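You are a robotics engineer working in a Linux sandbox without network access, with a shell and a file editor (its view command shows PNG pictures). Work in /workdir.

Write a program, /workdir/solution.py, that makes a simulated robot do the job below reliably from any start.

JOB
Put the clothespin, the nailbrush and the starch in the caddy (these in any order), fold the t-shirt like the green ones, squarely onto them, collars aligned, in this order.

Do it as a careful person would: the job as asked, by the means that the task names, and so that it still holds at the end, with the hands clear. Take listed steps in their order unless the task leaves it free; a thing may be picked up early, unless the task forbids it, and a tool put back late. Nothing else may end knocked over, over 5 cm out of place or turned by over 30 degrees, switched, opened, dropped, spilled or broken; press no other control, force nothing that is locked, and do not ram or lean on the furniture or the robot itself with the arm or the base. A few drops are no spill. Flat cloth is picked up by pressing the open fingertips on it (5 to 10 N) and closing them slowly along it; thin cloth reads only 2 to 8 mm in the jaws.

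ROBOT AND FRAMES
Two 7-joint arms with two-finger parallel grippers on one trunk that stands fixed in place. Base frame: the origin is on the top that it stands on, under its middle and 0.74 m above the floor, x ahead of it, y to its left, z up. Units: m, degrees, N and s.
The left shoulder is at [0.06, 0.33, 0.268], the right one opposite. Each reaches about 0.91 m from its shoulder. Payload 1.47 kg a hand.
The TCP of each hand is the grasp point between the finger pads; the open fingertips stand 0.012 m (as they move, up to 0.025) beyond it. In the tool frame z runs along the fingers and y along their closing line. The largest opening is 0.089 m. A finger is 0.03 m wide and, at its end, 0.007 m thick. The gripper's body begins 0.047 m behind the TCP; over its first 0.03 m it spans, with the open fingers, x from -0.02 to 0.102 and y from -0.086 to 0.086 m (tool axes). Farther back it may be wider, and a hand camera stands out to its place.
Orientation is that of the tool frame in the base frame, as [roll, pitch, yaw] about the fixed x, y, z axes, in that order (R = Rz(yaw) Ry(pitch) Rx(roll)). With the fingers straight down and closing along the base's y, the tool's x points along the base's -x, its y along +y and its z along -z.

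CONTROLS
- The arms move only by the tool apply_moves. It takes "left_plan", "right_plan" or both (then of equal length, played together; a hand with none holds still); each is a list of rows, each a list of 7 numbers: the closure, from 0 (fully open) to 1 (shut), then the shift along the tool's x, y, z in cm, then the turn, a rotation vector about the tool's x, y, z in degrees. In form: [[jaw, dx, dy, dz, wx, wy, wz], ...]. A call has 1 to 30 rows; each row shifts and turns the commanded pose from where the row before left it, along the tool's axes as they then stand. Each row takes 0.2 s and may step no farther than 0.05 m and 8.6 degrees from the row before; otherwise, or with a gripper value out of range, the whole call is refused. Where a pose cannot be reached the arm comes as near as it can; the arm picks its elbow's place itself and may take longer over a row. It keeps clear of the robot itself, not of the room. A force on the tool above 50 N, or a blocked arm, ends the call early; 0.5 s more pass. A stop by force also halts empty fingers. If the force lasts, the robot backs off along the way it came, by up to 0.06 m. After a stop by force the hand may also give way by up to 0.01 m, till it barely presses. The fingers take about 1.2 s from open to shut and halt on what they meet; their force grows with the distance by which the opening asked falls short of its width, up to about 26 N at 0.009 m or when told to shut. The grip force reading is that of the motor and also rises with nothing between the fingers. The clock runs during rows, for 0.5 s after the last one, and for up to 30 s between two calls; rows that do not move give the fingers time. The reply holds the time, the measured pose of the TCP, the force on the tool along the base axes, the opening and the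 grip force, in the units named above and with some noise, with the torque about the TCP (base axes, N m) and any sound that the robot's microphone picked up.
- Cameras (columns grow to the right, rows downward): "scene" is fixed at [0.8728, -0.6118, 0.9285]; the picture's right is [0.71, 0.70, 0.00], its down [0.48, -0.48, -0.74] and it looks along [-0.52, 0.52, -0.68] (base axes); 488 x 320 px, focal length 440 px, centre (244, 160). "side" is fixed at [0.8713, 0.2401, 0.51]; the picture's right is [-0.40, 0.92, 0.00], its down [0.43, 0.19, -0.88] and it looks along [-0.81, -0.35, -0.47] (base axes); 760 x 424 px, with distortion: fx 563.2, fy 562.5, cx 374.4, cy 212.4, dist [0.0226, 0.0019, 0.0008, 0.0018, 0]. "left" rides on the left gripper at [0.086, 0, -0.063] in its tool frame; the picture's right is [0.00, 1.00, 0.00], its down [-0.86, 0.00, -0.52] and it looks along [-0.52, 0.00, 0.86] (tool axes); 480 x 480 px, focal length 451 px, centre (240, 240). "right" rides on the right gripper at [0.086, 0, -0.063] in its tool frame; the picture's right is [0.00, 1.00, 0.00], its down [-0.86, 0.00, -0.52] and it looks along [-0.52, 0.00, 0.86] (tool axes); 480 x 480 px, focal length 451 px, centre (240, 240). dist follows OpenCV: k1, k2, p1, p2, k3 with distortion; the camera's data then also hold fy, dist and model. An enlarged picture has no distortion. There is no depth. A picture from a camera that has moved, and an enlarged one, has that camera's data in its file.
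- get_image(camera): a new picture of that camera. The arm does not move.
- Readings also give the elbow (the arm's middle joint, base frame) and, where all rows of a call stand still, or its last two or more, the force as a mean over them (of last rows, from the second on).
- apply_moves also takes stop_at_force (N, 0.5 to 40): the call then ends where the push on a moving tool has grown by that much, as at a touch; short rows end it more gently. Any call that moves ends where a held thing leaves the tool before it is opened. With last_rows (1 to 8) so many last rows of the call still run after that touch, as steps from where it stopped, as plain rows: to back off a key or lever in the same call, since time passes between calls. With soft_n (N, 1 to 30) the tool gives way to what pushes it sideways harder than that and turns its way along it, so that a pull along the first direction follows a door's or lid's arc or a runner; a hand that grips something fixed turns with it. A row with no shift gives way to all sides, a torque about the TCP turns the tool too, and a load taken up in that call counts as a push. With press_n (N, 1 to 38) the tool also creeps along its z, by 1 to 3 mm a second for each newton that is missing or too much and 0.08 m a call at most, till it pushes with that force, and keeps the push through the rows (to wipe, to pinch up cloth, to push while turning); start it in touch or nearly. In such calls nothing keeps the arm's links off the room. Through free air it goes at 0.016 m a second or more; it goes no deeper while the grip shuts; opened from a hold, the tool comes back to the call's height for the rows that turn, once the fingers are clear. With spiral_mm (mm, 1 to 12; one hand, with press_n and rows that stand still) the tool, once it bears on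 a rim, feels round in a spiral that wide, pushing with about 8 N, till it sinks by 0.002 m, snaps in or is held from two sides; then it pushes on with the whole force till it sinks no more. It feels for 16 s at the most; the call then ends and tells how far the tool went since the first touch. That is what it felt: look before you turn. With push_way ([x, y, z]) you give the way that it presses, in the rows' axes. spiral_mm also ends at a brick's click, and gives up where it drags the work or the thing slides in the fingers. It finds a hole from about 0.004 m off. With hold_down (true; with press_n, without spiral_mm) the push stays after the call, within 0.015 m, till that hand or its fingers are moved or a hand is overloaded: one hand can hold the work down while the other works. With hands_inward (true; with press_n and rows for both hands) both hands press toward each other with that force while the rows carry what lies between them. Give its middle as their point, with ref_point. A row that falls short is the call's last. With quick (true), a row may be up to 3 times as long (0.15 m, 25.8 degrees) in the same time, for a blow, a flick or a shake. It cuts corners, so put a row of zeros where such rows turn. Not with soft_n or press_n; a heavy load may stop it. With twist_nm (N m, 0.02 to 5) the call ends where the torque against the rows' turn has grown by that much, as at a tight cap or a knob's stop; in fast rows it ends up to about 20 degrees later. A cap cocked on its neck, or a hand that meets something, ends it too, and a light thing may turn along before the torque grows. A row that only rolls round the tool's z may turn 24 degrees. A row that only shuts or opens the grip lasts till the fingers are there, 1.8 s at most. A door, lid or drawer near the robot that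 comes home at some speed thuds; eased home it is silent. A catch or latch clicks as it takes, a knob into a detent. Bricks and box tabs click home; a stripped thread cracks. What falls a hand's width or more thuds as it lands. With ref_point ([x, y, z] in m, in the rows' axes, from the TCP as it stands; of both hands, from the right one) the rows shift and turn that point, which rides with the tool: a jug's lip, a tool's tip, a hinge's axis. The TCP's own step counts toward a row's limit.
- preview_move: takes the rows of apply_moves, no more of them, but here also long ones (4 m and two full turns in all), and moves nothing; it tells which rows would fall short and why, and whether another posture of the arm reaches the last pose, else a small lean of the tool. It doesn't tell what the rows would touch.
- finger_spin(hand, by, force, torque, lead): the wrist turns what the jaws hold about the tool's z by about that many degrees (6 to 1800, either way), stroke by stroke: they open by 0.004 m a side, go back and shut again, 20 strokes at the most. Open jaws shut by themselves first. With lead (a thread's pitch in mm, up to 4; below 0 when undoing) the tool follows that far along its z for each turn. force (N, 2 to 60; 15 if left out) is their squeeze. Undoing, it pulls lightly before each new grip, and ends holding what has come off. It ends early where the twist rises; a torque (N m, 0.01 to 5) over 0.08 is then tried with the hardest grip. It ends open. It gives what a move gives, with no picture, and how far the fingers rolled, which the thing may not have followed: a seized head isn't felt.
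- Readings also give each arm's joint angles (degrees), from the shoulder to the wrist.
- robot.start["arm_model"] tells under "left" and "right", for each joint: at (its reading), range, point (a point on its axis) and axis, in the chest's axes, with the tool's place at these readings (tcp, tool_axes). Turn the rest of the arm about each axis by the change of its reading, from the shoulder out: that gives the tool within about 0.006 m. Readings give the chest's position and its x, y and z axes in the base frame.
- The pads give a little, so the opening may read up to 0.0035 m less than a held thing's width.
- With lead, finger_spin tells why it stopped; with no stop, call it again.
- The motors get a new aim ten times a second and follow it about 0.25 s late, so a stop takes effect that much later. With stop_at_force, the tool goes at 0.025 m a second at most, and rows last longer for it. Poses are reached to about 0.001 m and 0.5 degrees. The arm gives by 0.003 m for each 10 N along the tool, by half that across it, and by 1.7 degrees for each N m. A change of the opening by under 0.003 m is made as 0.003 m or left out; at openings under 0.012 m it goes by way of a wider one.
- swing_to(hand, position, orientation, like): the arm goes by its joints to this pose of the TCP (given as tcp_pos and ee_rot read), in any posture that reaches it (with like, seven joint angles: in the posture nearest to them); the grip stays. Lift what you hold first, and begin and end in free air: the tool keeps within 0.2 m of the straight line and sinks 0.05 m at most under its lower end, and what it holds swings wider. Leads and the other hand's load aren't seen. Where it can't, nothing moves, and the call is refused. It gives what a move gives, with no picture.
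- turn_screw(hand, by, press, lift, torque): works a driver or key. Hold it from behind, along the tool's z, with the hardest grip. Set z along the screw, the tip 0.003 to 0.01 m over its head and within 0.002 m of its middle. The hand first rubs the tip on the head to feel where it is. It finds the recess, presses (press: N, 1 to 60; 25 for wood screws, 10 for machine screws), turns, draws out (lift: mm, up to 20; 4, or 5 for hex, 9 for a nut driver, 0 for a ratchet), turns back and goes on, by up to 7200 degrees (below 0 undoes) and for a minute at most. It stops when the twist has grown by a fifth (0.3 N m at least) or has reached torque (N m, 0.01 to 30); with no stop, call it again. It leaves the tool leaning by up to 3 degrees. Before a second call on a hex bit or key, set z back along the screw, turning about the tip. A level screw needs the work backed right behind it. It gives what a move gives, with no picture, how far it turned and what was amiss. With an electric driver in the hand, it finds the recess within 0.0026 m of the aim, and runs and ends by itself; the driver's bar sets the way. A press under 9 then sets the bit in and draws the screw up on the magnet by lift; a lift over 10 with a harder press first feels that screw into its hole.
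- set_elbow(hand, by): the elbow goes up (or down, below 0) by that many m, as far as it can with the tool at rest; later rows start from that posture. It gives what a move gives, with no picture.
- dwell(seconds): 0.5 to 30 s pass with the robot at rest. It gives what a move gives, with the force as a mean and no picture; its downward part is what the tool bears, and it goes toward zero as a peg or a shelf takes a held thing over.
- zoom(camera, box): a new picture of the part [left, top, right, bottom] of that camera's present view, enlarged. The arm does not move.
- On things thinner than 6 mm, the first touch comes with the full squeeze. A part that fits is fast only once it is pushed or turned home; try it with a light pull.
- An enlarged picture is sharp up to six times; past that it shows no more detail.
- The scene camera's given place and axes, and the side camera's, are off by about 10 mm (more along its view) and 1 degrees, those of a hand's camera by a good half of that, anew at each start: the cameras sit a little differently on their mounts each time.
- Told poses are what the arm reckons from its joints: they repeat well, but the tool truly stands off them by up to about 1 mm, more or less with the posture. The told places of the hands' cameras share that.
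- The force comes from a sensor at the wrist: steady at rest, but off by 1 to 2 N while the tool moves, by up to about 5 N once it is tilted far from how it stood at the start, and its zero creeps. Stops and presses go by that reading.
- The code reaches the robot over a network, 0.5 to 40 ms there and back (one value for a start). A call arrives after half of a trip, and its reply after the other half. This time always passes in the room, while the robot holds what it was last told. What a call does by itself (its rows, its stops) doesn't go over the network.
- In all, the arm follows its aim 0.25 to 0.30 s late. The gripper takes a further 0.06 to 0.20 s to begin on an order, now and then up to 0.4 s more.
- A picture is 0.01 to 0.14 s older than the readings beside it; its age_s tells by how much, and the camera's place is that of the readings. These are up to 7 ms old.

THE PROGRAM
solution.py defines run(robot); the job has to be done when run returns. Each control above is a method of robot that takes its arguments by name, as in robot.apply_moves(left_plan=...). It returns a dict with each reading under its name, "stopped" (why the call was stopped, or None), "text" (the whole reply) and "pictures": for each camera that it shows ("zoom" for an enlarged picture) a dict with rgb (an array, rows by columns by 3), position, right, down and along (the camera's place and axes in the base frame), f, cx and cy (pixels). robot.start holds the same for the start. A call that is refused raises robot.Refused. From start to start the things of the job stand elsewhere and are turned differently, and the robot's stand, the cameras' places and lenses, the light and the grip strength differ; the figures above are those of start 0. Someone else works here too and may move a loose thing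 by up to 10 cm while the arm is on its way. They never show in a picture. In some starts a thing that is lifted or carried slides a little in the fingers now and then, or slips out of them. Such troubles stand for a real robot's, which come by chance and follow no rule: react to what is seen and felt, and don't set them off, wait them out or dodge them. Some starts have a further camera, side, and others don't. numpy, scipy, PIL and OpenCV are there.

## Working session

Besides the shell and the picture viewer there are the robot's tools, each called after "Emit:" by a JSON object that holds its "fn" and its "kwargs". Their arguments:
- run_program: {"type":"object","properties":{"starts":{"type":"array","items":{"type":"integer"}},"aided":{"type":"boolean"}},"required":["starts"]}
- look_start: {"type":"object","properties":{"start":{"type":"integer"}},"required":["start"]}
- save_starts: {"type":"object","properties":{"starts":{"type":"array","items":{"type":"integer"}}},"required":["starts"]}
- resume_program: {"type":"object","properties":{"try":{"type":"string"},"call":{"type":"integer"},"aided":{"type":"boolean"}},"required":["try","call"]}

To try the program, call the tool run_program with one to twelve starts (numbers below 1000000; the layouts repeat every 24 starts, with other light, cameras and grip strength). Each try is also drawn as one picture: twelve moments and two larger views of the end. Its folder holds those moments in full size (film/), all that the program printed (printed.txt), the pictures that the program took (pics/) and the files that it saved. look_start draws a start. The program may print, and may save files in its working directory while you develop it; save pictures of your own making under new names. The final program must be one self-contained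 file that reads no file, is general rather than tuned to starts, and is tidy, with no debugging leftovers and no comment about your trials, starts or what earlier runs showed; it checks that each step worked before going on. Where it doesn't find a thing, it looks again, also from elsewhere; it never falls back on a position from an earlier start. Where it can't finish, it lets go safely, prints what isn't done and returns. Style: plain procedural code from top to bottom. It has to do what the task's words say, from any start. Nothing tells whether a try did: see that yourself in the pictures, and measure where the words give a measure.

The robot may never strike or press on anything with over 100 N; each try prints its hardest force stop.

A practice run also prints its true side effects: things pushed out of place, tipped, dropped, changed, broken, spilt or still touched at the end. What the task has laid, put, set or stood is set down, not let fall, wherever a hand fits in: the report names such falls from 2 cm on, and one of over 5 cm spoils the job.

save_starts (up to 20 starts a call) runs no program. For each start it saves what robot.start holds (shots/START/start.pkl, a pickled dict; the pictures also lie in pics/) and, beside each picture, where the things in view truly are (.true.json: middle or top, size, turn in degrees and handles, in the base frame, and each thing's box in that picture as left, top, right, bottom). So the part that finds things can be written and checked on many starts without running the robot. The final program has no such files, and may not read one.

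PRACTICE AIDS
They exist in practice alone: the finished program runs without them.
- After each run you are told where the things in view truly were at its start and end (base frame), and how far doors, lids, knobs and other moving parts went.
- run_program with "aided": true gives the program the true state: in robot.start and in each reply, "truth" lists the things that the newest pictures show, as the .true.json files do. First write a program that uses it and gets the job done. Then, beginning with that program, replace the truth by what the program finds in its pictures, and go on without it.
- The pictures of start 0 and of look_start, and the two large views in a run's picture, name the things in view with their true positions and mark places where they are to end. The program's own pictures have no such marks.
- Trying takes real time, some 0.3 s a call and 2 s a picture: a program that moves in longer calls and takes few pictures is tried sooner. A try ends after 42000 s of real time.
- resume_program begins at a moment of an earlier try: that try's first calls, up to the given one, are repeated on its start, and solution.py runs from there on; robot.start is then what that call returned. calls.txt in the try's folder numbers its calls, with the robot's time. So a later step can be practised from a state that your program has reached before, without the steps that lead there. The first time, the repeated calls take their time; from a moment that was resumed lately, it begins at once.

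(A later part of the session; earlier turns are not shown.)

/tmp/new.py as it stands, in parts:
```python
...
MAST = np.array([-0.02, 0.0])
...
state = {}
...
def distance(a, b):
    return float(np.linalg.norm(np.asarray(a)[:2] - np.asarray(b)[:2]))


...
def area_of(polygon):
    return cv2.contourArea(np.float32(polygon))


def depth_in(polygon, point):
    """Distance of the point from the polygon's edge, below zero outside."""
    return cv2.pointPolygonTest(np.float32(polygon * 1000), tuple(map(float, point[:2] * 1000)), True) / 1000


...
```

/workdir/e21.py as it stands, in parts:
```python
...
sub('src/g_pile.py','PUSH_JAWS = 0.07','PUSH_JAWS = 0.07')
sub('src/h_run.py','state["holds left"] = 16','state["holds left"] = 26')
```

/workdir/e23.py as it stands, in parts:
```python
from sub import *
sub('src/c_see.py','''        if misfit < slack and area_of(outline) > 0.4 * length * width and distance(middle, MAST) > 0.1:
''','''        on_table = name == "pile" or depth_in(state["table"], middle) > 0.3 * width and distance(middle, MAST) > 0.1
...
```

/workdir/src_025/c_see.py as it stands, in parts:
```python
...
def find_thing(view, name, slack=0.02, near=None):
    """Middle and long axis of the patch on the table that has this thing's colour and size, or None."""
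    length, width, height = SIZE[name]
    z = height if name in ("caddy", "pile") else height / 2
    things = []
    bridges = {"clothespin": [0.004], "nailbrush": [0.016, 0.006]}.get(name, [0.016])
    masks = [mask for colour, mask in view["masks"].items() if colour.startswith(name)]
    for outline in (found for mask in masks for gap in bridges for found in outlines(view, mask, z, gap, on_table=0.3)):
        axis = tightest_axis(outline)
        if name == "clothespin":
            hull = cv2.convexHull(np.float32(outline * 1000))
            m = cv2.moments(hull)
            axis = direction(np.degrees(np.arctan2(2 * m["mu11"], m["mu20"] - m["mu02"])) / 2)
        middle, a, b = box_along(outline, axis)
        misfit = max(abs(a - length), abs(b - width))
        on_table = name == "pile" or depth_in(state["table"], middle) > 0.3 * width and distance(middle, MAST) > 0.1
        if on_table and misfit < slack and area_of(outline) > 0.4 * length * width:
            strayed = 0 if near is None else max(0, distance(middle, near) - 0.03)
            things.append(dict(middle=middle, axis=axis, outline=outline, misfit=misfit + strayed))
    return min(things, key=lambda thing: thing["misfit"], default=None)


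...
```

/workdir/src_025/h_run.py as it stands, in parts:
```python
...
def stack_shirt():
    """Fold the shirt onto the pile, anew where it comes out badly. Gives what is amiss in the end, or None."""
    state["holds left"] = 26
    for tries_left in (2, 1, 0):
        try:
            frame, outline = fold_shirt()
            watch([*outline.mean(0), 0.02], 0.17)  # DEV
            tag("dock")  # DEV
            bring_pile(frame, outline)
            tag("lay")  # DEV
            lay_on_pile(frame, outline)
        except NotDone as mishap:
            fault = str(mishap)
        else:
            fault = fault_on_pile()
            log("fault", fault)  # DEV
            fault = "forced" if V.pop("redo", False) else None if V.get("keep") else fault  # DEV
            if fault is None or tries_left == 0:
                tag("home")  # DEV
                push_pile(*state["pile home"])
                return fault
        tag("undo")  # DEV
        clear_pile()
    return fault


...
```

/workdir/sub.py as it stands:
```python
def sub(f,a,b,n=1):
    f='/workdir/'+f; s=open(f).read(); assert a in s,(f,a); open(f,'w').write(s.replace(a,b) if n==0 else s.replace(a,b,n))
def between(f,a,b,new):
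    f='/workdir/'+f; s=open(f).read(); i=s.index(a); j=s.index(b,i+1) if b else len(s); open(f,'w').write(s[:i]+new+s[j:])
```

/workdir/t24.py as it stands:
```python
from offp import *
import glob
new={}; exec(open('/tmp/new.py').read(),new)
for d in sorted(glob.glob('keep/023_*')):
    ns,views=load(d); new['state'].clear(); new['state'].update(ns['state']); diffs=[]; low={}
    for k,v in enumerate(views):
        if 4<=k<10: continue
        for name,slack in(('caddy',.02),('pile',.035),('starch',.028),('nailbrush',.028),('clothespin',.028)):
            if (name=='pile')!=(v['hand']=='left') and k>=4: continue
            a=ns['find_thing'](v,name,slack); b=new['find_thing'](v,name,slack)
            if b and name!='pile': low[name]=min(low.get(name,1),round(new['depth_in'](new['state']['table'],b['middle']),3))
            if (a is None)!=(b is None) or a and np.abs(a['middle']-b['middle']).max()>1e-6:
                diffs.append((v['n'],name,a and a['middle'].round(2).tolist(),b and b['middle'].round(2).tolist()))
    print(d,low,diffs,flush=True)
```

```bash
cd /workdir && cp final_025.py solution.py; grep -h RESULT runs/027_*/log.txt | cut -c8-330 | sort
```

```text
near [0.081, -0.016, -4.6] 0 ok [[[104, -34, -43], [68, -33, 23]], [[146, -23, -88], [43, -7, -20]]] [[97, 2, -23], [38, 7, -9]]
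near [0.081, -0.016, -4.6] 1 ok [[[58, -28, 27], [67, -32, 23]], [[34, 6, -4], [43, -7, -19]]] [[29, 3, 43], [39, 7, -9]]
near [0.081, -0.016, -4.6] 2 ok [[[60, -29, 29], [66, -34, 26]], [[35, 6, -5], [39, -7, -15]]] [[30, 2, 43], [36, 6, -6]]
near [0.081, -0.016, -4.6] 3 ok [[[62, -28, 28], [103, -36, -29]], [[36, 6, -6], [116, -29, -62]]] [[32, 3, 41], [28, 6, 1]]
near [0.081, -0.016, -4.6] 4 ok [[[55, -27, 33], [100, -35, -26]], [[30, 6, 1], [111, -26, -62]]] [[22, 3, 51], [29, 6, 0]]
near [0.081, -0.016, -4.6] 5 ok [[[64, -29, 26], [62, -33, 29]], [[38, 6, -9], [35, -7, -12]]] [[34, 2, 40], [30, 7, -1]]
near [0.081, 0.0, 0.0] 0 ok [[[97, -32, -30], [65, -32, 26]], [[124, -13, -82], [38, -1, -12]]] [[83, -2, -12], [34, 11, 0]]
near [0.081, 0.0, 0.0] 1 ok [[[62, -32, 24], [63, -29, 23]], [[36, 1, -11], [36, 0, -9]]] [[26, -3, 44], [33, 11, 1]]
near [0.081, 0.0, 0.0] 2 ok [[[102, -33, -35], [64, -31, 24]], [[126, -21, -76], [39, -1, -13]]] [[86, -2, -15], [35, 11, -1]]
near [0.081, 0.0, 0.0] 3 ok [[[66, -30, 26], [99, -34, -31]], [[41, -2, -14], [122, -18, -76]]] [[27, -3, 44], [23, 12, 11]]
near [0.081, 0.0, 0.0] 4 ok [[[99, -33, -33], [64, -32, 24]], [[126, -18, -79], [38, 0, -11]]] [[84, -2, -13], [33, 11, 1]]
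near [0.081, 0.0, 0.0] 5 ok [[[64, -32, 24], [64, -31, 24]], [[39, -1, -13], [37, -1, -11]]] [[27, -4, 44], [34, 12, 0]]
near [0.096, -0.022, 0.0] 0 ok [[[56, -26, 33], [59, -32, 25]], [[30, 4, -2], [34, 0, -11]]] [[22, 3, 47], [29, 11, 2]]
near [0.096, -0.022, 0.0] 1 ok [[[63, -28, 28], [62, -34, 22]], [[36, 3, -9], [36, 0, -13]]] [[30, 3, 41], [30, 12, 1]]
near [0.096, -0.022, 0.0] 2 ok [[[51, -24, 39], [60, -33, 27]], [[27, 5, 2], [34, 0, -11]]] [[17, 4, 53], [28, 11, 3]]
near [0.096, -0.022, 0.0] 3 ok [[[60, -27, 32], [62, -33, 29]], [[33, 4, -4], [36, -3, -11]]] [[24, 4, 46], [30, 11, 1]]
near [0.096, -0.022, 0.0] 4 ok [[[58, -26, 31], [57, -32, 30]], [[32, 4, -3], [31, -1, -9]]] [[22, 4, 48], [26, 12, 5]]
near [0.096, -0.022, 0.0] 5 ok [[[61, -30, 25], [60, -31, 26]], [[34, 4, -8], [34, 0, -11]]] [[29, 3, 42], [31, 12, 0]]
near [0.097, 0.015, 0.0] 0 ok [[[59, -30, 22], [58, -30, 22]], [[34, 2, -10], [34, 4, -8]]] [[25, -5, 44], [28, 15, 6]]
near [0.097, 0.015, 0.0] 1 ok [[[102, -37, -44], [64, -29, 27]], [[132, -24, -79], [36, 3, -10]]] [[87, -3, -19], [31, 15, 4]]
near [0.097, 0.015, 0.0] 2 ok [[[60, -34, 28], [51, -23, 38]], [[36, 0, -13], [29, 4, -1]]] [[26, -5, 42], [22, 15, 13]]
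near [0.097, 0.015, 0.0] 3 FAIL [[[58, -32, 26], [99, -33, -35]], [[34, 1, -10], [134, -18, -88]]] [[27, -34, 6], [176, -36, -94]] ['r as the arm can: row 14 (row 14: joint 1 at its end (1 is at the shoulder); short by 0.004 m and 1.0 degrees)']
near [0.097, 0.015, 0.0] 4 ok [[[98, -37, -38], [58, -28, 26]], [[130, -22, -80], [32, 5, -6]]] [[86, -4, -18], [25, 15, 10]]
near [0.097, 0.015, 0.0] 5 ok [[[98, -38, -36], [52, -26, 36]], [[127, -21, -80], [28, 4, 0]]] [[84, -3, -16], [20, 15, 15]]
near [0.097, 0.038, 0.0] 0 ok [[[64, -36, 24], [45, -24, 44]], [[39, -1, -17], [24, 7, 7]]] [[31, -9, 36], [17, 18, 21]]
near [0.097, 0.038, 0.0] 1 ok [[[91, -35, -21], [53, -24, 40]], [[107, -8, -76], [30, 5, 1]]] [[75, -7, -8], [24, 17, 14]]
near [0.097, 0.038, 0.0] 2 ok [[[61, -34, 28], [53, -24, 39]], [[37, -2, -16], [27, 5, 3]]] [[27, -10, 39], [20, 18, 18]]
near [0.097, 0.038, 0.0] 3 ok [[[106, -43, -50], [51, -23, 39]], [[131, -34, -69], [29, 6, 1]]] [[92, -8, -25], [22, 18, 16]]
near [0.097, 0.038, 0.0] 4 ok [[[64, -36, 24], [52, -23, 41]], [[39, -2, -18], [27, 6, 4]]] [[32, -9, 35], [20, 18, 18]]
near [0.097, 0.038, 0.0] 5 ok [[[60, -34, 27], [52, -24, 37]], [[36, -2, -14], [27, 6, 3]]] [[28, -9, 39], [20, 18, 18]]
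near [0.146, 0.002, 0.0] 0 ok [[[45, -26, 31], [50, -30, 23]], [[22, 9, 2], [26, 8, -3]]] [[18, 3, 45], [18, 21, 13]]
near [0.146, 0.002, 0.0] 1 ok [[[37, -27, 35], [38, -26, 36]], [[16, 10, 9], [16, 9, 10]]] [[11, 4, 52], [7, 23, 26]]
near [0.146, 0.002, 0.0] 2 ok [[[47, -30, 23], [35, -24, 40]], [[24, 10, -2], [16, 11, 10]]] [[24, 3, 39], [7, 23, 26]]
near [0.146, 0.002, 0.0] 3 ok [[[48, -31, 25], [45, -26, 32]], [[26, 8, -4], [23, 8, 0]]] [[25, 2, 38], [16, 22, 16]]
near [0.146, 0.002, 0.0] 4 ok [[[38, -26, 36], [49, -29, 24]], [[17, 9, 8], [25, 9, -2]]] [[10, 3, 53], [17, 21, 14]]
near [0.146, 0.002, 0.0] 5 ok [[[49, -28, 25], [45, -26, 31]], [[25, 8, -3], [21, 10, 4]]] [[26, 3, 37], [13, 22, 19]]
old [0.081, -0.016, -4.6] 0 ok [[[102, -35, -42], [68, -33, 23]], [[160, -34, -101], [32, 15, -26]]] [[95, 2, -22], [38, 7, -9]]
old [0.081, -0.016, -4.6] 1 ok [[[58, -28, 27], [67, -32, 23]], [[28, 17, -6], [32, 11, -23]]] [[29, 2, 43], [38, 6, -9]]
old [0.081, -0.016, -4.6] 2 ok [[[60, -28, 27], [67, -33, 24]], [[28, 17, -7], [30, 15, -23]]] [[31, 2, 42], [38, 7, -9]]
old [0.081, -0.016, -4.6] 3 FAIL [[[62, -28, 28], [104, -35, -30]], [[30, 18, -9], [146, -34, -94]]] [[36, -42, 14], [175, -47, -94]] ['r as the arm can: row 21 (row 21: joint 1 at its end (1 is at the shoulder); short by 0.038 m and 3.0 degrees)']
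old [0.081, -0.016, -4.6] 4 ok [[[56, -27, 33], [69, -34, 24]], [[25, 18, -2], [32, 11, -23]]] [[24, 4, 49], [38, 6, -9]]
old [0.081, -0.016, -4.6] 5 ok [[[63, -29, 27], [62, -32, 30]], [[30, 17, -10], [26, 14, -18]]] [[33, 2, 40], [29, 7, -1]]
old [0.081, 0.0, 0.0] 0 ok [[[103, -34, -39], [66, -32, 24]], [[151, -34, -96], [33, 14, -18]]] [[89, -2, -18], [33, 11, 1]]
old [0.081, 0.0, 0.0] 1 ok [[[61, -32, 24], [62, -29, 26]], [[29, 14, -14], [27, 13, -11]]] [[28, -2, 42], [31, 11, 3]]
old [0.081, 0.0, 0.0] 2 ok [[[103, -34, -37], [64, -31, 24]], [[149, -34, -94], [32, 14, -17]]] [[89, -2, -18], [34, 11, 0]]
old [0.081, 0.0, 0.0] 3 FAIL [[[64, -30, 28], [100, -35, -32]], [[32, 14, -18], [151, -29, -103]]] [[34, -36, 7], [175, -35, -92]] ['r as the arm can: row 15 (row 15: joint 1 at its end (1 is at the shoulder); short by 0.014 m and 3.0 degrees)']
old [0.081, 0.0, 0.0] 4 ok [[[98, -33, -32], [64, -32, 25]], [[150, -30, -100], [30, 14, -16]]] [[85, -2, -14], [30, 11, 4]]
old [0.081, 0.0, 0.0] 5 ok [[[64, -32, 24], [63, -31, 24]], [[31, 14, -17], [30, 13, -14]]] [[31, -3, 40], [33, 12, 1]]
old [0.096, -0.022, 0.0] 0 ok [[[54, -26, 35], [59, -33, 25]], [[23, 15, -4], [26, 16, -13]]] [[22, 4, 47], [29, 11, 2]]
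old [0.096, -0.022, 0.0] 1 ok [[[63, -29, 28], [60, -34, 24]], [[28, 15, -12], [27, 16, -15]]] [[33, 3, 38], [31, 12, 0]]
old [0.096, -0.022, 0.0] 2 ok [[[51, -24, 38], [60, -34, 28]], [[21, 15, -2], [26, 16, -13]]] [[18, 5, 52], [29, 11, 2]]
old [0.096, -0.022, 0.0] 3 ok [[[58, -26, 33], [63, -32, 30]], [[25, 15, -7], [27, 16, -14]]] [[28, 4, 43], [31, 12, 0]]
old [0.096, -0.022, 0.0] 4 ok [[[58, -27, 32], [57, -32, 30]], [[25, 15, -7], [24, 16, -11]]] [[26, 3, 45], [25, 12, 6]]
old [0.096, -0.022, 0.0] 5 ok [[[61, -29, 25], [60, -32, 26]], [[28, 15, -11], [26, 15, -14]]] [[31, 4, 40], [30, 12, 1]]
old [0.097, 0.015, 0.0] 0 ok [[[59, -30, 22], [53, -31, 28]], [[26, 16, -13], [24, 14, -6]]] [[25, -6, 43], [23, 16, 12]]
old [0.097, 0.015, 0.0] 1 ok [[[102, -37, -44], [64, -29, 26]], [[152, -36, -94], [29, 15, -13]]] [[91, -4, -23], [31, 15, 4]]
old [0.097, 0.015, 0.0] 2 ok [[[59, -34, 28], [51, -23, 38]], [[29, 16, -16], [21, 14, -2]]] [[31, -4, 37], [18, 16, 16]]
old [0.097, 0.015, 0.0] 3 FAIL [[[58, -32, 27], [99, -33, -35]], [[27, 17, -15], [150, -31, -101]]] [[29, -37, 7], [175, -37, -92]] ['r as the arm can: row 15 (row 15: joint 1 at its end (1 is at the shoulder); short by 0.027 m and 6.0 degrees)']
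old [0.097, 0.015, 0.0] 4 ok [[[98, -37, -38], [58, -28, 26]], [[153, -34, -100], [26, 15, -9]]] [[87, -3, -19], [24, 15, 10]]
old [0.097, 0.015, 0.0] 5 ok [[[98, -38, -36], [52, -25, 36]], [[152, -35, -98], [23, 14, -4]]] [[87, -4, -19], [20, 15, 15]]
old [0.097, 0.038, 0.0] 0 ok [[[64, -35, 24], [45, -24, 43]], [[30, 15, -21], [19, 17, 3]]] [[35, -8, 31], [16, 18, 21]]
old [0.097, 0.038, 0.0] 1 ok [[[92, -36, -23], [53, -24, 40]], [[150, -28, -107], [24, 17, -3]]] [[75, -8, -8], [23, 17, 15]]
old [0.097, 0.038, 0.0] 2 ok [[[61, -34, 27], [52, -24, 39]], [[28, 15, -19], [22, 16, -2]]] [[31, -10, 36], [20, 18, 17]]
old [0.097, 0.038, 0.0] 3 ok [[[106, -43, -50], [50, -23, 39]], [[148, -41, -85], [22, 16, -1]]] [[96, -8, -29], [20, 18, 18]]
old [0.097, 0.038, 0.0] 4 ok [[[65, -36, 23], [52, -23, 41]], [[31, 16, -22], [21, 17, 0]]] [[34, -9, 33], [19, 18, 18]]
old [0.097, 0.038, 0.0] 5 ok [[[61, -34, 26], [52, -24, 37]], [[28, 16, -18], [21, 17, 0]]] [[30, -9, 36], [19, 18, 19]]
old [0.146, 0.002, 0.0] 0 ok [[[44, -26, 31], [50, -30, 23]], [[16, 18, 0], [20, 18, -5]]] [[20, 4, 43], [20, 21, 11]]
old [0.146, 0.002, 0.0] 1 ok [[[38, -26, 33], [38, -26, 36]], [[13, 18, 5], [12, 18, 7]]] [[13, 4, 50], [8, 22, 24]]
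old [0.146, 0.002, 0.0] 2 ok [[[47, -30, 23], [35, -24, 40]], [[18, 18, -2], [9, 19, 11]]] [[23, 2, 39], [4, 23, 29]]
old [0.146, 0.002, 0.0] 3 ok [[[48, -32, 26], [44, -26, 32]], [[20, 18, -5], [16, 17, 1]]] [[27, 2, 36], [13, 23, 18]]
old [0.146, 0.002, 0.0] 4 ok [[[37, -26, 38], [49, -29, 24]], [[12, 18, 5], [19, 18, -3]]] [[12, 4, 50], [16, 21, 15]]
old [0.146, 0.002, 0.0] 5 ok [[[50, -29, 24], [45, -26, 31]], [[20, 18, -4], [16, 18, 1]]] [[27, 3, 36], [13, 21, 19]]
```

```bash
cd /workdir; grep -h "swung right" runs/027_start921/log.txt runs/027_start897/log.txt | cut -c1-125 | head -26; python3 - <<'EOF'
import glob,re,numpy as np,collections
rows=[]
for f in glob.glob('/workdir/runs/0[12][0-9]_*/log.txt'):
    for l in open(f):
        m=re.match(r'\s+swung (\w+) \[([^\]]*)\] \[([^\]]*)\]',l)
        if m:
            try: rows.append((m[1],np.array(m[2].split(),float),np.array(m[3].split(','),float)))
            except: pass
for h in('left','right'):
    A=np.array([np.r_[a,b] for k,a,b in rows if k==h and len(a)==7]); print(h,len(A))
    for lo in range(-120,120,20):
        S=A[(A[:,0]>=lo)&(A[:,0]<lo+20)]
        if len(S): print(' like J1',lo,len(S),'J1-like pct',np.percentile(S[:,7]-S[:,0],[1,10,50,90,99]).round(),'J3',np.percentile(S[:,9],[1,10,50,90,99]).round())
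EOF
```

```text
  swung right [-19. -10.   0. 110.   0.  80. -79.] [-3.5, -22.8, -14.2, 135.9, -5.9, 66.1, -74.3] 4.0  [-0.     0.    -0.    
  swung right [ 48. -10.   0. 110.   0.  80. -41.] [2.3, -45.3, 42.8, 156.3, 40.2, 96.6, -70.9] 14.4  [-0.     0.     0.     
  swung right [-19. -10.   0. 110.   0.  80. -79.] [-0.4, -22.6, -16.9, 135.5, -6.9, 66.6, -73.1] 37.0  [ 0.     0.    -0.001
  swung right [ 48. -10.   0. 110.   0.  80. -41.] [3.9, -45.1, 41.4, 156.3, 41.3, 92.6, -70.5] 51.2  [-0.     0.     0.     
  swung right [-19. -10.   0. 110.   0.  80. -79.] [-1.9, -22.8, -15.6, 135.7, -6.3, 66.5, -73.7] 71.9  [-0.     0.001  0.   
  swung right [ 47. -10.   0. 110.   0.  80. -45.] [3.9, -42.7, 40.8, 156.0, 38.6, 94.3, -72.4] 86.8  [-0.001  0.    -0.    -
  swung right [-19. -10.   0. 110.   0.  80. -79.] [-2.5, -22.9, -15.0, 135.9, -6.4, 66.2, -73.9] 109.3  [-0.001 -0.    -0.  
  swung right [ 46. -10.   0. 110.   0.  80. -45.] [1.8, -42.2, 41.2, 156.4, 38.7, 96.5, -73.3] 123.5  [-0.    -0.    -0.    
  swung right [-19. -10.   0. 110.   0.  80. -79.] [-1.9, -22.5, -15.6, 135.5, -6.5, 66.4, -74.0] 144.0  [ 0.001 -0.001 -0.  
  swung right [ 48. -10.   0. 110.   0.  80. -43.] [2.8, -43.7, 41.4, 156.2, 38.8, 95.2, -71.7] 157.6  [ 0.    -0.001  0.    
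  swung right [-19. -10.   0. 110.   0.  80. -79.] [-3.0, -22.6, -14.5, 135.7, -6.2, 66.4, -74.0] 178.7  [-0.     0.    -0.00
  swung right [ 47. -10.   0. 110.   0.  80. -43.] [3.0, -42.5, 41.3, 155.7, 38.6, 94.5, -71.6] 193.1  [-0.001  0.    -0.    
  swung right [-19. -10.   0. 110.   0.  80. -79.] [-2.4, -22.7, -15.2, 135.7, -6.2, 66.3, -74.0] 5.0  [-0.    -0.     0.    
  swung right [ 49. -10.   0. 110.   0.  80. -37.] [5.1, -45.2, 41.1, 157.1, 37.7, 97.0, -65.4] 15.9  [-0.     0.     0.    -
  swung right [-19. -10.   0. 110.   0.  80. -79.] [4.6, -23.6, -21.2, 135.6, -9.0, 66.8, -71.5] 37.9  [-0.001  0.    -0.    
  swung right [ 49. -10.   0. 110.   0.  80. -35.] [4.8, -44.4, 41.5, 156.7, 37.8, 96.8, -63.8] 53.6  [-0.     0.    -0.     
  swung right [-19. -10.   0. 110.   0.  80. -79.] [-1.9, -22.7, -15.6, 135.5, -6.6, 66.4, -73.5] 74.9  [ 0.    -0.001  0.   
  swung right [ 49. -10.   0. 110.   0.  80. -36.] [4.9, -45.6, 41.2, 157.1, 37.7, 97.5, -65.3] 89.7  [-0.    -0.    -0.     
  swung right [-19. -10.   0. 110.   0.  80. -79.] [4.2, -23.7, -20.9, 135.7, -8.8, 66.7, -71.5] 111.6  [-0.001 -0.     0.   
  swung right [ 49. -10.   0. 110.   0.  80. -36.] [4.7, -44.8, 41.2, 157.8, 38.5, 99.2, -64.9] 126.5  [-0.001  0.    -0.    
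  swung right [-19. -10.   0. 110.   0.  80. -79.] [-1.9, -22.6, -15.6, 135.6, -6.4, 66.4, -73.5] 147.8  [ 0.     0.    -0.  
  swung right [ 48. -10.   0. 110.   0.  80. -36.] [4.7, -43.0, 40.7, 157.1, 37.5, 98.2, -63.8] 160.9  [-0.001  0.     0.001 
  swung right [-19. -10.   0. 110.   0.  80. -79.] [-0.5, -22.7, -16.8, 135.4, -7.0, 66.7, -73.2] 182.9  [ 0.    -0.     0.  
  swung right [ 50. -10.   0. 110.   0.  80. -38.] [4.5, -44.0, 42.1, 156.2, 35.4, 97.3, -66.6] 197.8  [-0.     0.    -0.    
left 3321
 like J1 -120 9 J1-like pct [-41. -40. -14.  46.  46.] J3 [-41. -41.  15.  38.  38.]
 like J1 -100 49 J1-like pct [-40. -33.   5.  19.  44.] J3 [-40. -13.  -4.  31.  37.]
 like J1 -80 135 J1-like pct [-37.  -9.  10.  32.  40.] J3 [-39. -30. -10.   9.  34.]
 like J1 -60 128 J1-like pct [-38. -22.   6.  32.  47.] J3 [-44. -30.  -6.  25.  36.]
 like J1 -40 116 J1-like pct [-40. -23.  -1.  29.  36.] J3 [-39. -21.  -1.  16.  37.]
 like J1 -20 693 J1-like pct [-26.  -0.  17.  18.  27.] J3 [-27. -16. -16.  -0.  19.]
 like J1 0 144 J1-like pct [-43. -31.   2.  23.  28.] J3 [-27. -22.  -2.  27.  36.]
 like J1 20 1471 J1-like pct [-42. -22.  18.  22.  25.] J3 [-25. -14. -11.  18.  40.]
 like J1 40 372 J1-like pct [-47. -44. -26.   2.  23.] J3 [-23.  -2.  22.  41.  45.]
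 like J1 60 162 J1-like pct [-45. -42. -24.  -3.   1.] J3 [-1.  2. 19. 41. 43.]
 like J1 80 37 J1-like pct [-40. -10.  -8.  -5.  -2.] J3 [ 2.  5.  8. 10. 40.]
right 3066
 like J1 -60 61 J1-like pct [14. 16. 25. 44. 46.] J3 [-45. -43. -26. -17. -16.]
 like J1 -40 97 J1-like pct [28. 28. 29. 34. 39.] J3 [-29. -25. -20. -19. -18.]
 like J1 -20 1570 J1-like pct [15. 17. 17. 22. 32.] J3 [-31. -16. -16. -14. -11.]
 like J1 0 553 J1-like pct [-4. 16. 20. 22. 46.] J3 [-42. -15. -14. -10.   4.]
 like J1 20 282 J1-like pct [-45. -28.   2.  32.  47.] J3 [-44. -31.  -3.  30.  42.]
 like J1 40 299 J1-like pct [-47. -44. -38.  -1.  40.] J3 [-38.   2.  38.  42.  44.]
 like J1 60 137 J1-like pct [-48. -42. -32.   2.  30.] J3 [-28.  -2.  31.  41.  45.]
 like J1 80 67 J1-like pct [-38. -13.  -3.  19.  20.] J3 [-22. -20.   4.  13.  36.]
```

```bash
cd /workdir && python3 - <<'EOF'
from sub import *
sub('src/h_run.py','state["holds left"] = 26','state["holds left"] = 40')
sub('src/h_run.py','for tries_left in (2, 1, 0):','for tries_left in (3, 2, 1, 0):')
sub('src/c_see.py','''        misfit = max(abs(a - length), abs(b - width))
        on_table = name == "pile" or depth_in(state["table"], middle) > 0.3 * width and distance(middle, MAST) > 0.1
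        if on_table and misfit < slack and area_of(outline) > 0.4 * length * width:
''','''        if name != "pile" and (depth_in(state["table"], middle) < 0.3 * width or distance(middle, MAST) < 0.1):
            continue  # the pile alone may lie beyond the surveyed part of the table
        misfit = max(abs(a - length), abs(b - width))
        if misfit < slack and area_of(outline) > 0.4 * length * width:
''')
EOF
./strip.py && diff final_025.py solution.py; cp solution.py /tmp/new.py; sed -i "s#keep/023_\*#keep/025_*#" t24.py; python3 t24.py | cut -c1-200; cp solution.py final_028.py; rm -rf src_028; cp -r src src_028; grep -n "DEV\|log(\|open(\|import \|truth\|start[0-9 ]" solution.py
```

```text
undefined set()
unused set()
1466 lines; longer than 120: []
361a362,363
>         if name != "pile" and (depth_in(state["table"], middle) < 0.3 * width or distance(middle, MAST) < 0.1):
>             continue  # the pile alone may lie beyond the surveyed part of the table
363,364c365
<         on_table = name == "pile" or depth_in(state["table"], middle) > 0.3 * width and distance(middle, MAST) > 0.1
<         if on_table and misfit < slack and area_of(outline) > 0.4 * length * width:
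---
>         if misfit < slack and area_of(outline) > 0.4 * length * width:
1412,1413c1413,1414
<     state["holds left"] = 26
<     for tries_left in (2, 1, 0):
---
>     state["holds left"] = 40
>     for tries_left in (3, 2, 1, 0):
keep/025_start859 {'caddy': 0.258, 'starch': 0.105, 'nailbrush': 0.133, 'clothespin': 0.08} []
keep/025_start864 {'caddy': 0.083, 'starch': 0.164, 'nailbrush': 0.092, 'clothespin': 0.079} []
keep/025_start865 {'caddy': 0.086, 'starch': 0.132, 'nailbrush': 0.042, 'clothespin': 0.082} []
keep/025_start866 {'caddy': 0.082, 'starch': 0.139, 'nailbrush': 0.057, 'clothespin': 0.069} []
keep/025_start867 {'nailbrush': 0.152, 'clothespin': 0.042, 'caddy': 0.127, 'starch': 0.15} []
keep/025_start868 {'caddy': 0.079, 'starch': 0.144, 'nailbrush': 0.092, 'clothespin': 0.134} []
keep/025_start869 {'caddy': 0.08, 'starch': 0.147, 'nailbrush': 0.198, 'clothespin': 0.092} []
keep/025_start870 {'caddy': 0.08, 'starch': 0.083, 'nailbrush': 0.144, 'clothespin': 0.147} []
keep/025_start871 {'caddy': 0.083, 'starch': 0.104, 'nailbrush': 0.118, 'clothespin': 0.046} []
keep/025_start872 {'caddy': 0.08, 'starch': 0.169, 'nailbrush': 0.235, 'clothespin': 0.129} []
keep/025_start873 {'caddy': 0.167, 'starch': 0.133, 'nailbrush': 0.159, 'clothespin': 0.122} []
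keep/025_start874 {'caddy': 0.083, 'starch': 0.15, 'nailbrush': 0.146, 'clothespin': 0.071} []
1:import contextlib
2:import heapq
3:import itertools
5:import cv2
6:import numpy as np
7:from scipy.ndimage import gaussian_filter1d, uniform_filter1d
8:from scipy.optimize import least_squares
9:from scipy.spatial.transform import Rotation
274:    logs = np.log(cv2.GaussianBlur(np.float32(rgb), (0, 0), 0.8) + 2)
390:                  for image in (free, np.log(np.float32(view["rgb"]).sum(2) + 30)))
557:    light = cv2.remap(np.log(np.float32(view["rgb"][..., 1]) + 5), pixels, None, cv2.INTER_CUBIC)
```

Emit:
{"fn": "run_program", "kwargs": {"starts": [875,876,877,878,879,880,881,882,883,884,885,886], "aided": false}}

```text
start 875: the program ran to its end; ended at 449 s after 247 calls; force stops 0; side effects: none; picture: runs/028_start875/film.png
truly, at the start (base frame, m): clothespin middle [0.498, -0.208, 0.008], turned 140.0 degrees; line caddy top [0.337, -0.231, 0.004], turned 13.0 degrees; nailbrush middle [0.335, -0.007, 0.012], turned -102.0 degrees; starch middle [0.472, -0.049, 0.013], turned -101.0 degrees; yellow t-shirt middle [0.292, 0.266, 0.024], its own corners (two of the hem, then the upper outer ends) [[0.298, 0.236, 0.001], [0.311, 0.258, 0.001], [0.271, 0.316, 0.001], [0.372, 0.246, 0.007]], the middle of its top edge [0.232, 0.269, 0.01], 24% lying open; caddy middle [0.337, -0.231, 0.021], turned 13.0 degrees
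truly, at the end (base frame, m): clothespin middle [0.312, -0.259, 0.012], turned -76.0 degrees; nailbrush middle [0.367, -0.248, 0.016], turned -76.0 degrees; starch middle [0.326, -0.185, 0.017], turned 13.0 degrees; yellow t-shirt middle [0.354, 0.635, 0.056], its own corners (two of the hem, then the upper outer ends) [[0.266, 0.601, 0.044], [0.329, 0.697, 0.043], [0.301, 0.655, 0.055], [0.338, 0.68, 0.056]], the middle of its top edge [0.234, 0.694, 0.04], 31% lying open; caddy middle [0.337, -0.231, 0.021], turned 14.0 degrees

start 876: the program ran to its end; ended at 450 s after 265 calls; force stops 0; side effects: none; picture: runs/028_start876/film.png
truly, at the start (base frame, m): clothespin middle [0.377, -0.276, 0.008], turned -8.0 degrees; line caddy top [0.235, -0.235, 0.004], turned 90.0 degrees; nailbrush middle [0.384, -0.117, 0.012], turned 10.0 degrees; starch middle [0.486, -0.223, 0.013], turned 167.0 degrees; yellow t-shirt middle [0.241, 0.055, 0.024], its own corners (two of the hem, then the upper outer ends) [[0.253, 0.026, 0.001], [0.261, 0.05, 0.001], [0.21, 0.099, 0.001], [0.324, 0.052, 0.007]], the middle of its top edge [0.181, 0.045, 0.01], 23% lying open; caddy middle [0.235, -0.235, 0.021], turned 90.0 degrees
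truly, at the end (base frame, m): clothespin middle [0.213, -0.205, 0.012], turned 0.0 degrees; line caddy top [0.236, -0.233, 0.004], turned 89.0 degrees; nailbrush middle [0.207, -0.259, 0.016], turned 0.0 degrees; starch middle [0.283, -0.233, 0.017], turned 89.0 degrees; yellow t-shirt middle [0.24, 0.546, 0.056], its own corners (two of the hem, then the upper outer ends) [[0.186, 0.497, 0.058], [0.166, 0.591, 0.054], [0.186, 0.517, 0.059], [0.198, 0.581, 0.063]], the middle of its top edge [0.118, 0.549, 0.042], 28% lying open; folded green t-shirt middle [0.232, 0.547, 0.031], turned 91.0 degrees; folded green t-shirt middle [0.224, 0.552, 0.01], turned 90.0 degrees; caddy middle [0.236, -0.233, 0.021], turned 89.0 degrees

start 877: the program ran to its end; ended at 588 s after 324 calls; force stops 0; side effects: none; picture: runs/028_start877/film.png
truly, at the start (base frame, m): clothespin middle [0.431, -0.168, 0.008], turned 69.0 degrees; line caddy top [0.235, -0.135, 0.004], turned 90.0 degrees; nailbrush middle [0.368, -0.115, 0.012], turned 81.0 degrees; starch middle [0.485, 0.067, 0.013], turned 160.0 degrees; yellow t-shirt middle [0.247, 0.237, 0.024], its own corners (two of the hem, then the upper outer ends) [[0.244, 0.207, 0.001], [0.263, 0.224, 0.001], [0.242, 0.291, 0.001], [0.318, 0.195, 0.007]], the middle of its top edge [0.19, 0.257, 0.01], 23% lying open; caddy middle [0.235, -0.135, 0.021], turned 90.0 degrees
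truly, at the end (base frame, m): clothespin middle [0.21, -0.101, 0.012], turned -2.0 degrees; line caddy top [0.235, -0.133, 0.004], turned 90.0 degrees; nailbrush middle [0.204, -0.154, 0.016], turned -2.0 degrees; starch middle [0.282, -0.133, 0.017], turned 89.0 degrees; yellow t-shirt middle [0.309, 0.599, 0.056], its own corners (two of the hem, then the upper outer ends) [[0.252, 0.541, 0.054], [0.229, 0.643, 0.051], [0.245, 0.567, 0.065], [0.259, 0.573, 0.061]], the middle of its top edge [0.19, 0.563, 0.042], 29% lying open; folded green t-shirt middle [0.297, 0.6, 0.031], turned 104.0 degrees; folded green t-shirt middle [0.296, 0.598, 0.01], turned 102.0 degrees; caddy middle [0.235, -0.133, 0.021], turned 90.0 degrees

start 878: the program ran to its end; ended at 431 s after 249 calls; force stops 0; side effects: none; picture: runs/028_start878/film.png
truly, at the start (base frame, m): clothespin middle [0.392, -0.18, 0.008], turned -85.0 degrees; line caddy top [0.235, -0.135, 0.004], turned 90.0 degrees; nailbrush middle [0.436, -0.021, 0.012], turned -72.0 degrees; starch middle [0.379, -0.288, 0.013], turned 110.0 degrees; yellow t-shirt middle [0.261, 0.244, 0.024], its own corners (two of the hem, then the upper outer ends) [[0.256, 0.214, 0.001], [0.276, 0.23, 0.001], [0.258, 0.299, 0.001], [0.329, 0.199, 0.007]], the middle of its top edge [0.205, 0.267, 0.01], 23% lying open; caddy middle [0.235, -0.135, 0.021], turned 90.0 degrees
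truly, at the end (base frame, m): clothespin middle [0.211, -0.106, 0.012], turned -179.0 degrees; line caddy top [0.236, -0.133, 0.004], turned 90.0 degrees; nailbrush middle [0.209, -0.159, 0.016], turned -180.0 degrees; starch middle [0.285, -0.132, 0.017], turned 90.0 degrees; yellow t-shirt middle [0.217, 0.584, 0.056], its own corners (two of the hem, then the upper outer ends) [[0.132, 0.552, 0.043], [0.177, 0.626, 0.048], [0.156, 0.565, 0.066], [0.162, 0.614, 0.043]], the middle of its top edge [0.103, 0.636, 0.041], 29% lying open; folded green t-shirt middle [0.21, 0.585, 0.031], turned 75.0 degrees; folded green t-shirt middle [0.206, 0.595, 0.01], turned 74.0 degrees; caddy middle [0.236, -0.133, 0.021], turned 90.0 degrees

start 879: the program ran to its end; ended at 372 s after 225 calls; force stops 0; side effects: none; picture: runs/028_start879/film.png
truly, at the start (base frame, m): clothespin middle [0.441, -0.28, 0.008], turned -170.0 degrees; line caddy top [0.348, -0.127, 0.004], turned -47.0 degrees; nailbrush middle [0.528, -0.105, 0.012], turned 100.0 degrees; starch middle [0.54, -0.283, 0.013], turned -93.0 degrees; yellow t-shirt middle [0.301, 0.176, 0.024], its own corners (two of the hem, then the upper outer ends) [[0.31, 0.147, 0.001], [0.321, 0.17, 0.001], [0.275, 0.224, 0.001], [0.383, 0.165, 0.007]], the middle of its top edge [0.241, 0.173, 0.01], 23% lying open; caddy middle [0.348, -0.127, 0.021], turned -47.0 degrees
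truly, at the end (base frame, m): clothespin middle [0.31, -0.121, 0.012], turned -138.0 degrees; line caddy top [0.345, -0.128, 0.004], turned -47.0 degrees; nailbrush middle [0.344, -0.163, 0.016], turned 42.0 degrees; starch middle [0.38, -0.093, 0.017], turned -47.0 degrees; yellow t-shirt middle [0.43, 0.518, 0.055], its own corners (two of the hem, then the upper outer ends) [[0.349, 0.454, 0.043], [0.366, 0.542, 0.051], [0.368, 0.481, 0.06], [0.392, 0.557, 0.052]], the middle of its top edge [0.306, 0.516, 0.043], 30% lying open; caddy middle [0.345, -0.128, 0.021], turned -47.0 degrees

start 880: the program ran to its end; ended at 382 s after 230 calls; force stops 0; side effects: none; picture: runs/028_start880/film.png
truly, at the start (base frame, m): clothespin middle [0.255, -0.331, 0.008], turned -47.0 degrees; line caddy top [0.185, -0.185, 0.004], turned 90.0 degrees; nailbrush middle [0.321, -0.07, 0.012], turned -39.0 degrees; starch middle [0.351, -0.18, 0.013], turned 78.0 degrees; yellow t-shirt middle [0.19, 0.16, 0.024], its own corners (two of the hem, then the upper outer ends) [[0.199, 0.131, 0.001], [0.21, 0.154, 0.001], [0.164, 0.208, 0.001], [0.272, 0.149, 0.007]], the middle of its top edge [0.13, 0.157, 0.01], 24% lying open; caddy middle [0.185, -0.185, 0.021], turned 90.0 degrees
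truly, at the end (base frame, m): clothespin middle [0.164, -0.171, 0.012], turned -3.0 degrees; line caddy top [0.187, -0.19, 0.004], turned 89.0 degrees; nailbrush middle [0.162, -0.206, 0.016], turned -22.0 degrees; starch middle [0.233, -0.198, 0.017], turned 92.0 degrees; yellow t-shirt middle [0.303, 0.59, 0.058], its own corners (two of the hem, then the upper outer ends) [[0.258, 0.505, 0.046], [0.224, 0.613, 0.047], [0.26, 0.542, 0.063], [0.25, 0.614, 0.061]], the middle of its top edge [0.188, 0.537, 0.043], 29% lying open; caddy middle [0.187, -0.19, 0.021], turned 89.0 degrees

start 881: the program ran to its end; ended at 450 s after 264 calls; force stops 0; side effects: none; picture: runs/028_start881/film.png
truly, at the start (base frame, m): clothespin middle [0.479, -0.255, 0.008], turned 22.0 degrees; line caddy top [0.294, -0.116, 0.004], turned -150.0 degrees; nailbrush middle [0.424, -0.15, 0.012], turned 96.0 degrees; starch middle [0.485, -0.034, 0.013], turned -36.0 degrees; yellow t-shirt middle [0.306, 0.257, 0.024], its own corners (two of the hem, then the upper outer ends) [[0.307, 0.226, 0.001], [0.323, 0.245, 0.001], [0.293, 0.31, 0.001], [0.381, 0.224, 0.007]], the middle of its top edge [0.246, 0.269, 0.01], 24% lying open; caddy middle [0.294, -0.116, 0.021], turned -150.0 degrees
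truly, at the end (base frame, m): clothespin middle [0.277, -0.147, 0.012], turned 120.0 degrees; line caddy top [0.294, -0.116, 0.004], turned -150.0 degrees; nailbrush middle [0.33, -0.125, 0.016], turned 120.0 degrees; starch middle [0.27, -0.074, 0.017], turned 30.0 degrees; yellow t-shirt middle [0.246, 0.54, 0.057], its own corners (two of the hem, then the upper outer ends) [[0.156, 0.494, 0.05], [0.21, 0.607, 0.049], [0.192, 0.528, 0.06], [0.195, 0.595, 0.045]], the middle of its top edge [0.14, 0.605, 0.036], 29% lying open; caddy middle [0.294, -0.116, 0.021], turned -150.0 degrees

start 882: the program ran to its end; ended at 437 s after 248 calls; force stops 0; side effects: none; picture: runs/028_start882/film.png
truly, at the start (base frame, m): clothespin middle [0.357, -0.03, 0.008], turned -8.0 degrees; line caddy top [0.268, -0.185, 0.004], turned -162.0 degrees; nailbrush middle [0.429, -0.244, 0.012], turned 13.0 degrees; starch middle [0.467, 0.08, 0.013], turned -60.0 degrees; yellow t-shirt middle [0.332, 0.271, 0.024], its own corners (two of the hem, then the upper outer ends) [[0.349, 0.246, 0.001], [0.352, 0.271, 0.001], [0.292, 0.308, 0.001], [0.413, 0.286, 0.007]], the middle of its top edge [0.275, 0.248, 0.01], 23% lying open; caddy middle [0.268, -0.185, 0.021], turned -162.0 degrees; folded green t-shirt middle [0.288, 0.494, 0.031], turned 72.0 degrees; folded green t-shirt middle [0.293, 0.5, 0.01], turned 69.0 degrees
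truly, at the end (base frame, m): clothespin middle [0.242, -0.217, 0.012], turned 107.0 degrees; line caddy top [0.266, -0.185, 0.004], turned -163.0 degrees; nailbrush middle [0.298, -0.204, 0.016], turned 108.0 degrees; starch middle [0.251, -0.141, 0.017], turned 17.0 degrees; yellow t-shirt middle [0.303, 0.478, 0.057], its own corners (two of the hem, then the upper outer ends) [[0.232, 0.449, 0.054], [0.259, 0.507, 0.05], [0.23, 0.482, 0.059], [0.294, 0.531, 0.06]], the middle of its top edge [0.192, 0.534, 0.043], 28% lying open; folded green t-shirt middle [0.29, 0.481, 0.031], turned 71.0 degrees; folded green t-shirt middle [0.287, 0.488, 0.01], turned 70.0 degrees; caddy middle [0.266, -0.185, 0.021], turned -163.0 degrees

start 883: the program ran to its end; ended at 104 s after 86 calls; force stops 0; side effects: none; picture: runs/028_start883/film.png
truly, at the start (base frame, m): clothespin middle [0.428, 0.079, 0.008], turned 162.0 degrees; line caddy top [0.332, -0.141, 0.004], turned 135.0 degrees; nailbrush middle [0.485, -0.053, 0.012], turned 167.0 degrees; starch middle [0.559, -0.137, 0.013], turned 135.0 degrees; yellow t-shirt middle [0.098, 0.135, 0.024], its own corners (two of the hem, then the upper outer ends) [[0.119, 0.112, 0.001], [0.118, 0.138, 0.001], [0.053, 0.166, 0.001], [0.176, 0.161, 0.007]], the middle of its top edge [0.045, 0.104, 0.01], 24% lying open; caddy middle [0.332, -0.141, 0.021], turned 135.0 degrees
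truly, at the end (base frame, m): clothespin middle [0.298, -0.138, 0.012], turned -135.0 degrees; line caddy top [0.332, -0.141, 0.004], turned 135.0 degrees; nailbrush middle [0.331, -0.18, 0.016], turned -135.0 degrees; starch middle [0.366, -0.109, 0.017], turned 135.0 degrees; yellow t-shirt middle [0.098, 0.135, 0.024], its own corners (two of the hem, then the upper outer ends) [[0.119, 0.112, 0.001], [0.118, 0.138, 0.001], [0.053, 0.166, 0.001], [0.176, 0.161, 0.007]], the middle of its top edge [0.045, 0.104, 0.01], 24% lying open; caddy middle [0.332, -0.141, 0.021], turned 135.0 degrees
Not done: the t-shirt does not lie neatly on the pile in its place, since there is no way to push the pile.

start 884: the program ran to its end; ended at 497 s after 281 calls; force stops 0; side effects: none; picture: runs/028_start884/film.png
truly, at the start (base frame, m): clothespin middle [0.528, -0.174, 0.008], turned 64.0 degrees; line caddy top [0.285, -0.185, 0.004], turned 90.0 degrees; nailbrush middle [0.475, -0.047, 0.012], turned 86.0 degrees; starch middle [0.421, -0.247, 0.013], turned 115.0 degrees; yellow t-shirt middle [0.396, 0.157, 0.024], its own corners (two of the hem, then the upper outer ends) [[0.397, 0.126, 0.001], [0.413, 0.145, 0.001], [0.384, 0.21, 0.001], [0.471, 0.124, 0.007]], the middle of its top edge [0.337, 0.17, 0.01], 23% lying open; caddy middle [0.285, -0.185, 0.021], turned 90.0 degrees
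truly, at the end (base frame, m): clothespin middle [0.263, -0.157, 0.012], turned 0.0 degrees; line caddy top [0.283, -0.185, 0.004], turned 90.0 degrees; nailbrush middle [0.254, -0.211, 0.016], turned 0.0 degrees; starch middle [0.331, -0.185, 0.017], turned 90.0 degrees; yellow t-shirt middle [0.399, 0.593, 0.059], its own corners (two of the hem, then the upper outer ends) [[0.334, 0.606, 0.049], [0.383, 0.685, 0.063], [0.325, 0.595, 0.057], [0.379, 0.658, 0.064]], the middle of its top edge [0.283, 0.638, 0.043], 27% lying open; folded green t-shirt middle [0.39, 0.597, 0.031], turned 67.0 degrees; folded green t-shirt middle [0.387, 0.6, 0.01], turned 64.0 degrees; caddy middle [0.283, -0.185, 0.021], turned 90.0 degrees

start 885: the program ran to its end; ended at 1522 s after 857 calls; force stops 0; side effects: none; picture: runs/028_start885/film.png
truly, at the start (base frame, m): clothespin middle [0.387, -0.293, 0.008], turned -160.0 degrees; line caddy top [0.361, -0.127, 0.004], turned -12.0 degrees; nailbrush middle [0.526, -0.088, 0.012], turned -139.0 degrees; starch middle [0.497, -0.277, 0.013], turned 78.0 degrees; yellow t-shirt middle [0.347, 0.133, 0.024], its own corners (two of the hem, then the upper outer ends) [[0.356, 0.104, 0.001], [0.367, 0.127, 0.001], [0.321, 0.181, 0.001], [0.429, 0.123, 0.007]], the middle of its top edge [0.287, 0.129, 0.01], 24% lying open; caddy middle [0.361, -0.127, 0.021], turned -12.0 degrees
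truly, at the end (base frame, m): clothespin middle [0.326, -0.141, 0.012], turned -101.0 degrees; line caddy top [0.36, -0.128, 0.004], turned -12.0 degrees; nailbrush middle [0.38, -0.157, 0.016], turned -102.0 degrees; starch middle [0.369, -0.08, 0.017], turned 169.0 degrees; yellow t-shirt middle [0.36, 0.436, 0.055], its own corners (two of the hem, then the upper outer ends) [[0.304, 0.348, 0.051], [0.289, 0.454, 0.043], [0.295, 0.391, 0.061], [0.315, 0.445, 0.057]], the middle of its top edge [0.238, 0.411, 0.038], 30% lying open; folded green t-shirt middle [0.355, 0.433, 0.031], turned 102.0 degrees; folded green t-shirt middle [0.354, 0.43, 0.01], turned 102.0 degrees; caddy middle [0.36, -0.128, 0.021], turned -12.0 degrees

start 886: the program ran to its end; ended at 394 s after 238 calls; force stops 0; side effects: none; picture: runs/028_start886/film.png
truly, at the start (base frame, m): clothespin middle [0.464, -0.041, 0.008], turned 76.0 degrees; line caddy top [0.235, -0.185, 0.004], turned 90.0 degrees; nailbrush middle [0.393, -0.077, 0.012], turned 104.0 degrees; starch middle [0.357, -0.236, 0.013], turned 89.0 degrees; yellow t-shirt middle [0.263, 0.177, 0.024], its own corners (two of the hem, then the upper outer ends) [[0.276, 0.15, 0.001], [0.283, 0.173, 0.001], [0.231, 0.222, 0.001], [0.345, 0.176, 0.007]], the middle of its top edge [0.203, 0.167, 0.01], 23% lying open; caddy middle [0.235, -0.185, 0.021], turned 90.0 degrees
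truly, at the end (base frame, m): clothespin middle [0.221, -0.155, 0.012], turned 4.0 degrees; line caddy top [0.242, -0.184, 0.004], turned 91.0 degrees; nailbrush middle [0.218, -0.214, 0.016], turned 0.0 degrees; starch middle [0.234, -0.184, 0.039], turned 90.0 degrees; yellow t-shirt middle [0.276, 0.516, 0.055], its own corners (two of the hem, then the upper outer ends) [[0.234, 0.432, 0.052], [0.197, 0.513, 0.045], [0.228, 0.458, 0.056], [0.23, 0.531, 0.06]], the middle of its top edge [0.159, 0.473, 0.043], 29% lying open; folded green t-shirt middle [0.266, 0.508, 0.031], turned 112.0 degrees; folded green t-shirt middle [0.264, 0.513, 0.01], turned 109.0 degrees; caddy middle [0.242, -0.184, 0.021], turned 91.0 degrees
```

```bash
cd /workdir && for d in runs/028_start*; do k=keep/$(basename $d); mkdir -p $k; cp -r $d/pics $d/film $d/film.png $d/calls.txt $k/ 2>/dev/null; cp final_028.py $k/solution.py; done; sync; ls -d keep/028*
```

```text
keep/028_start875
keep/028_start876
keep/028_start877
keep/028_start878
keep/028_start879
keep/028_start880
keep/028_start881
keep/028_start882
keep/028_start883
keep/028_start884
keep/028_start885
keep/028_start886
```

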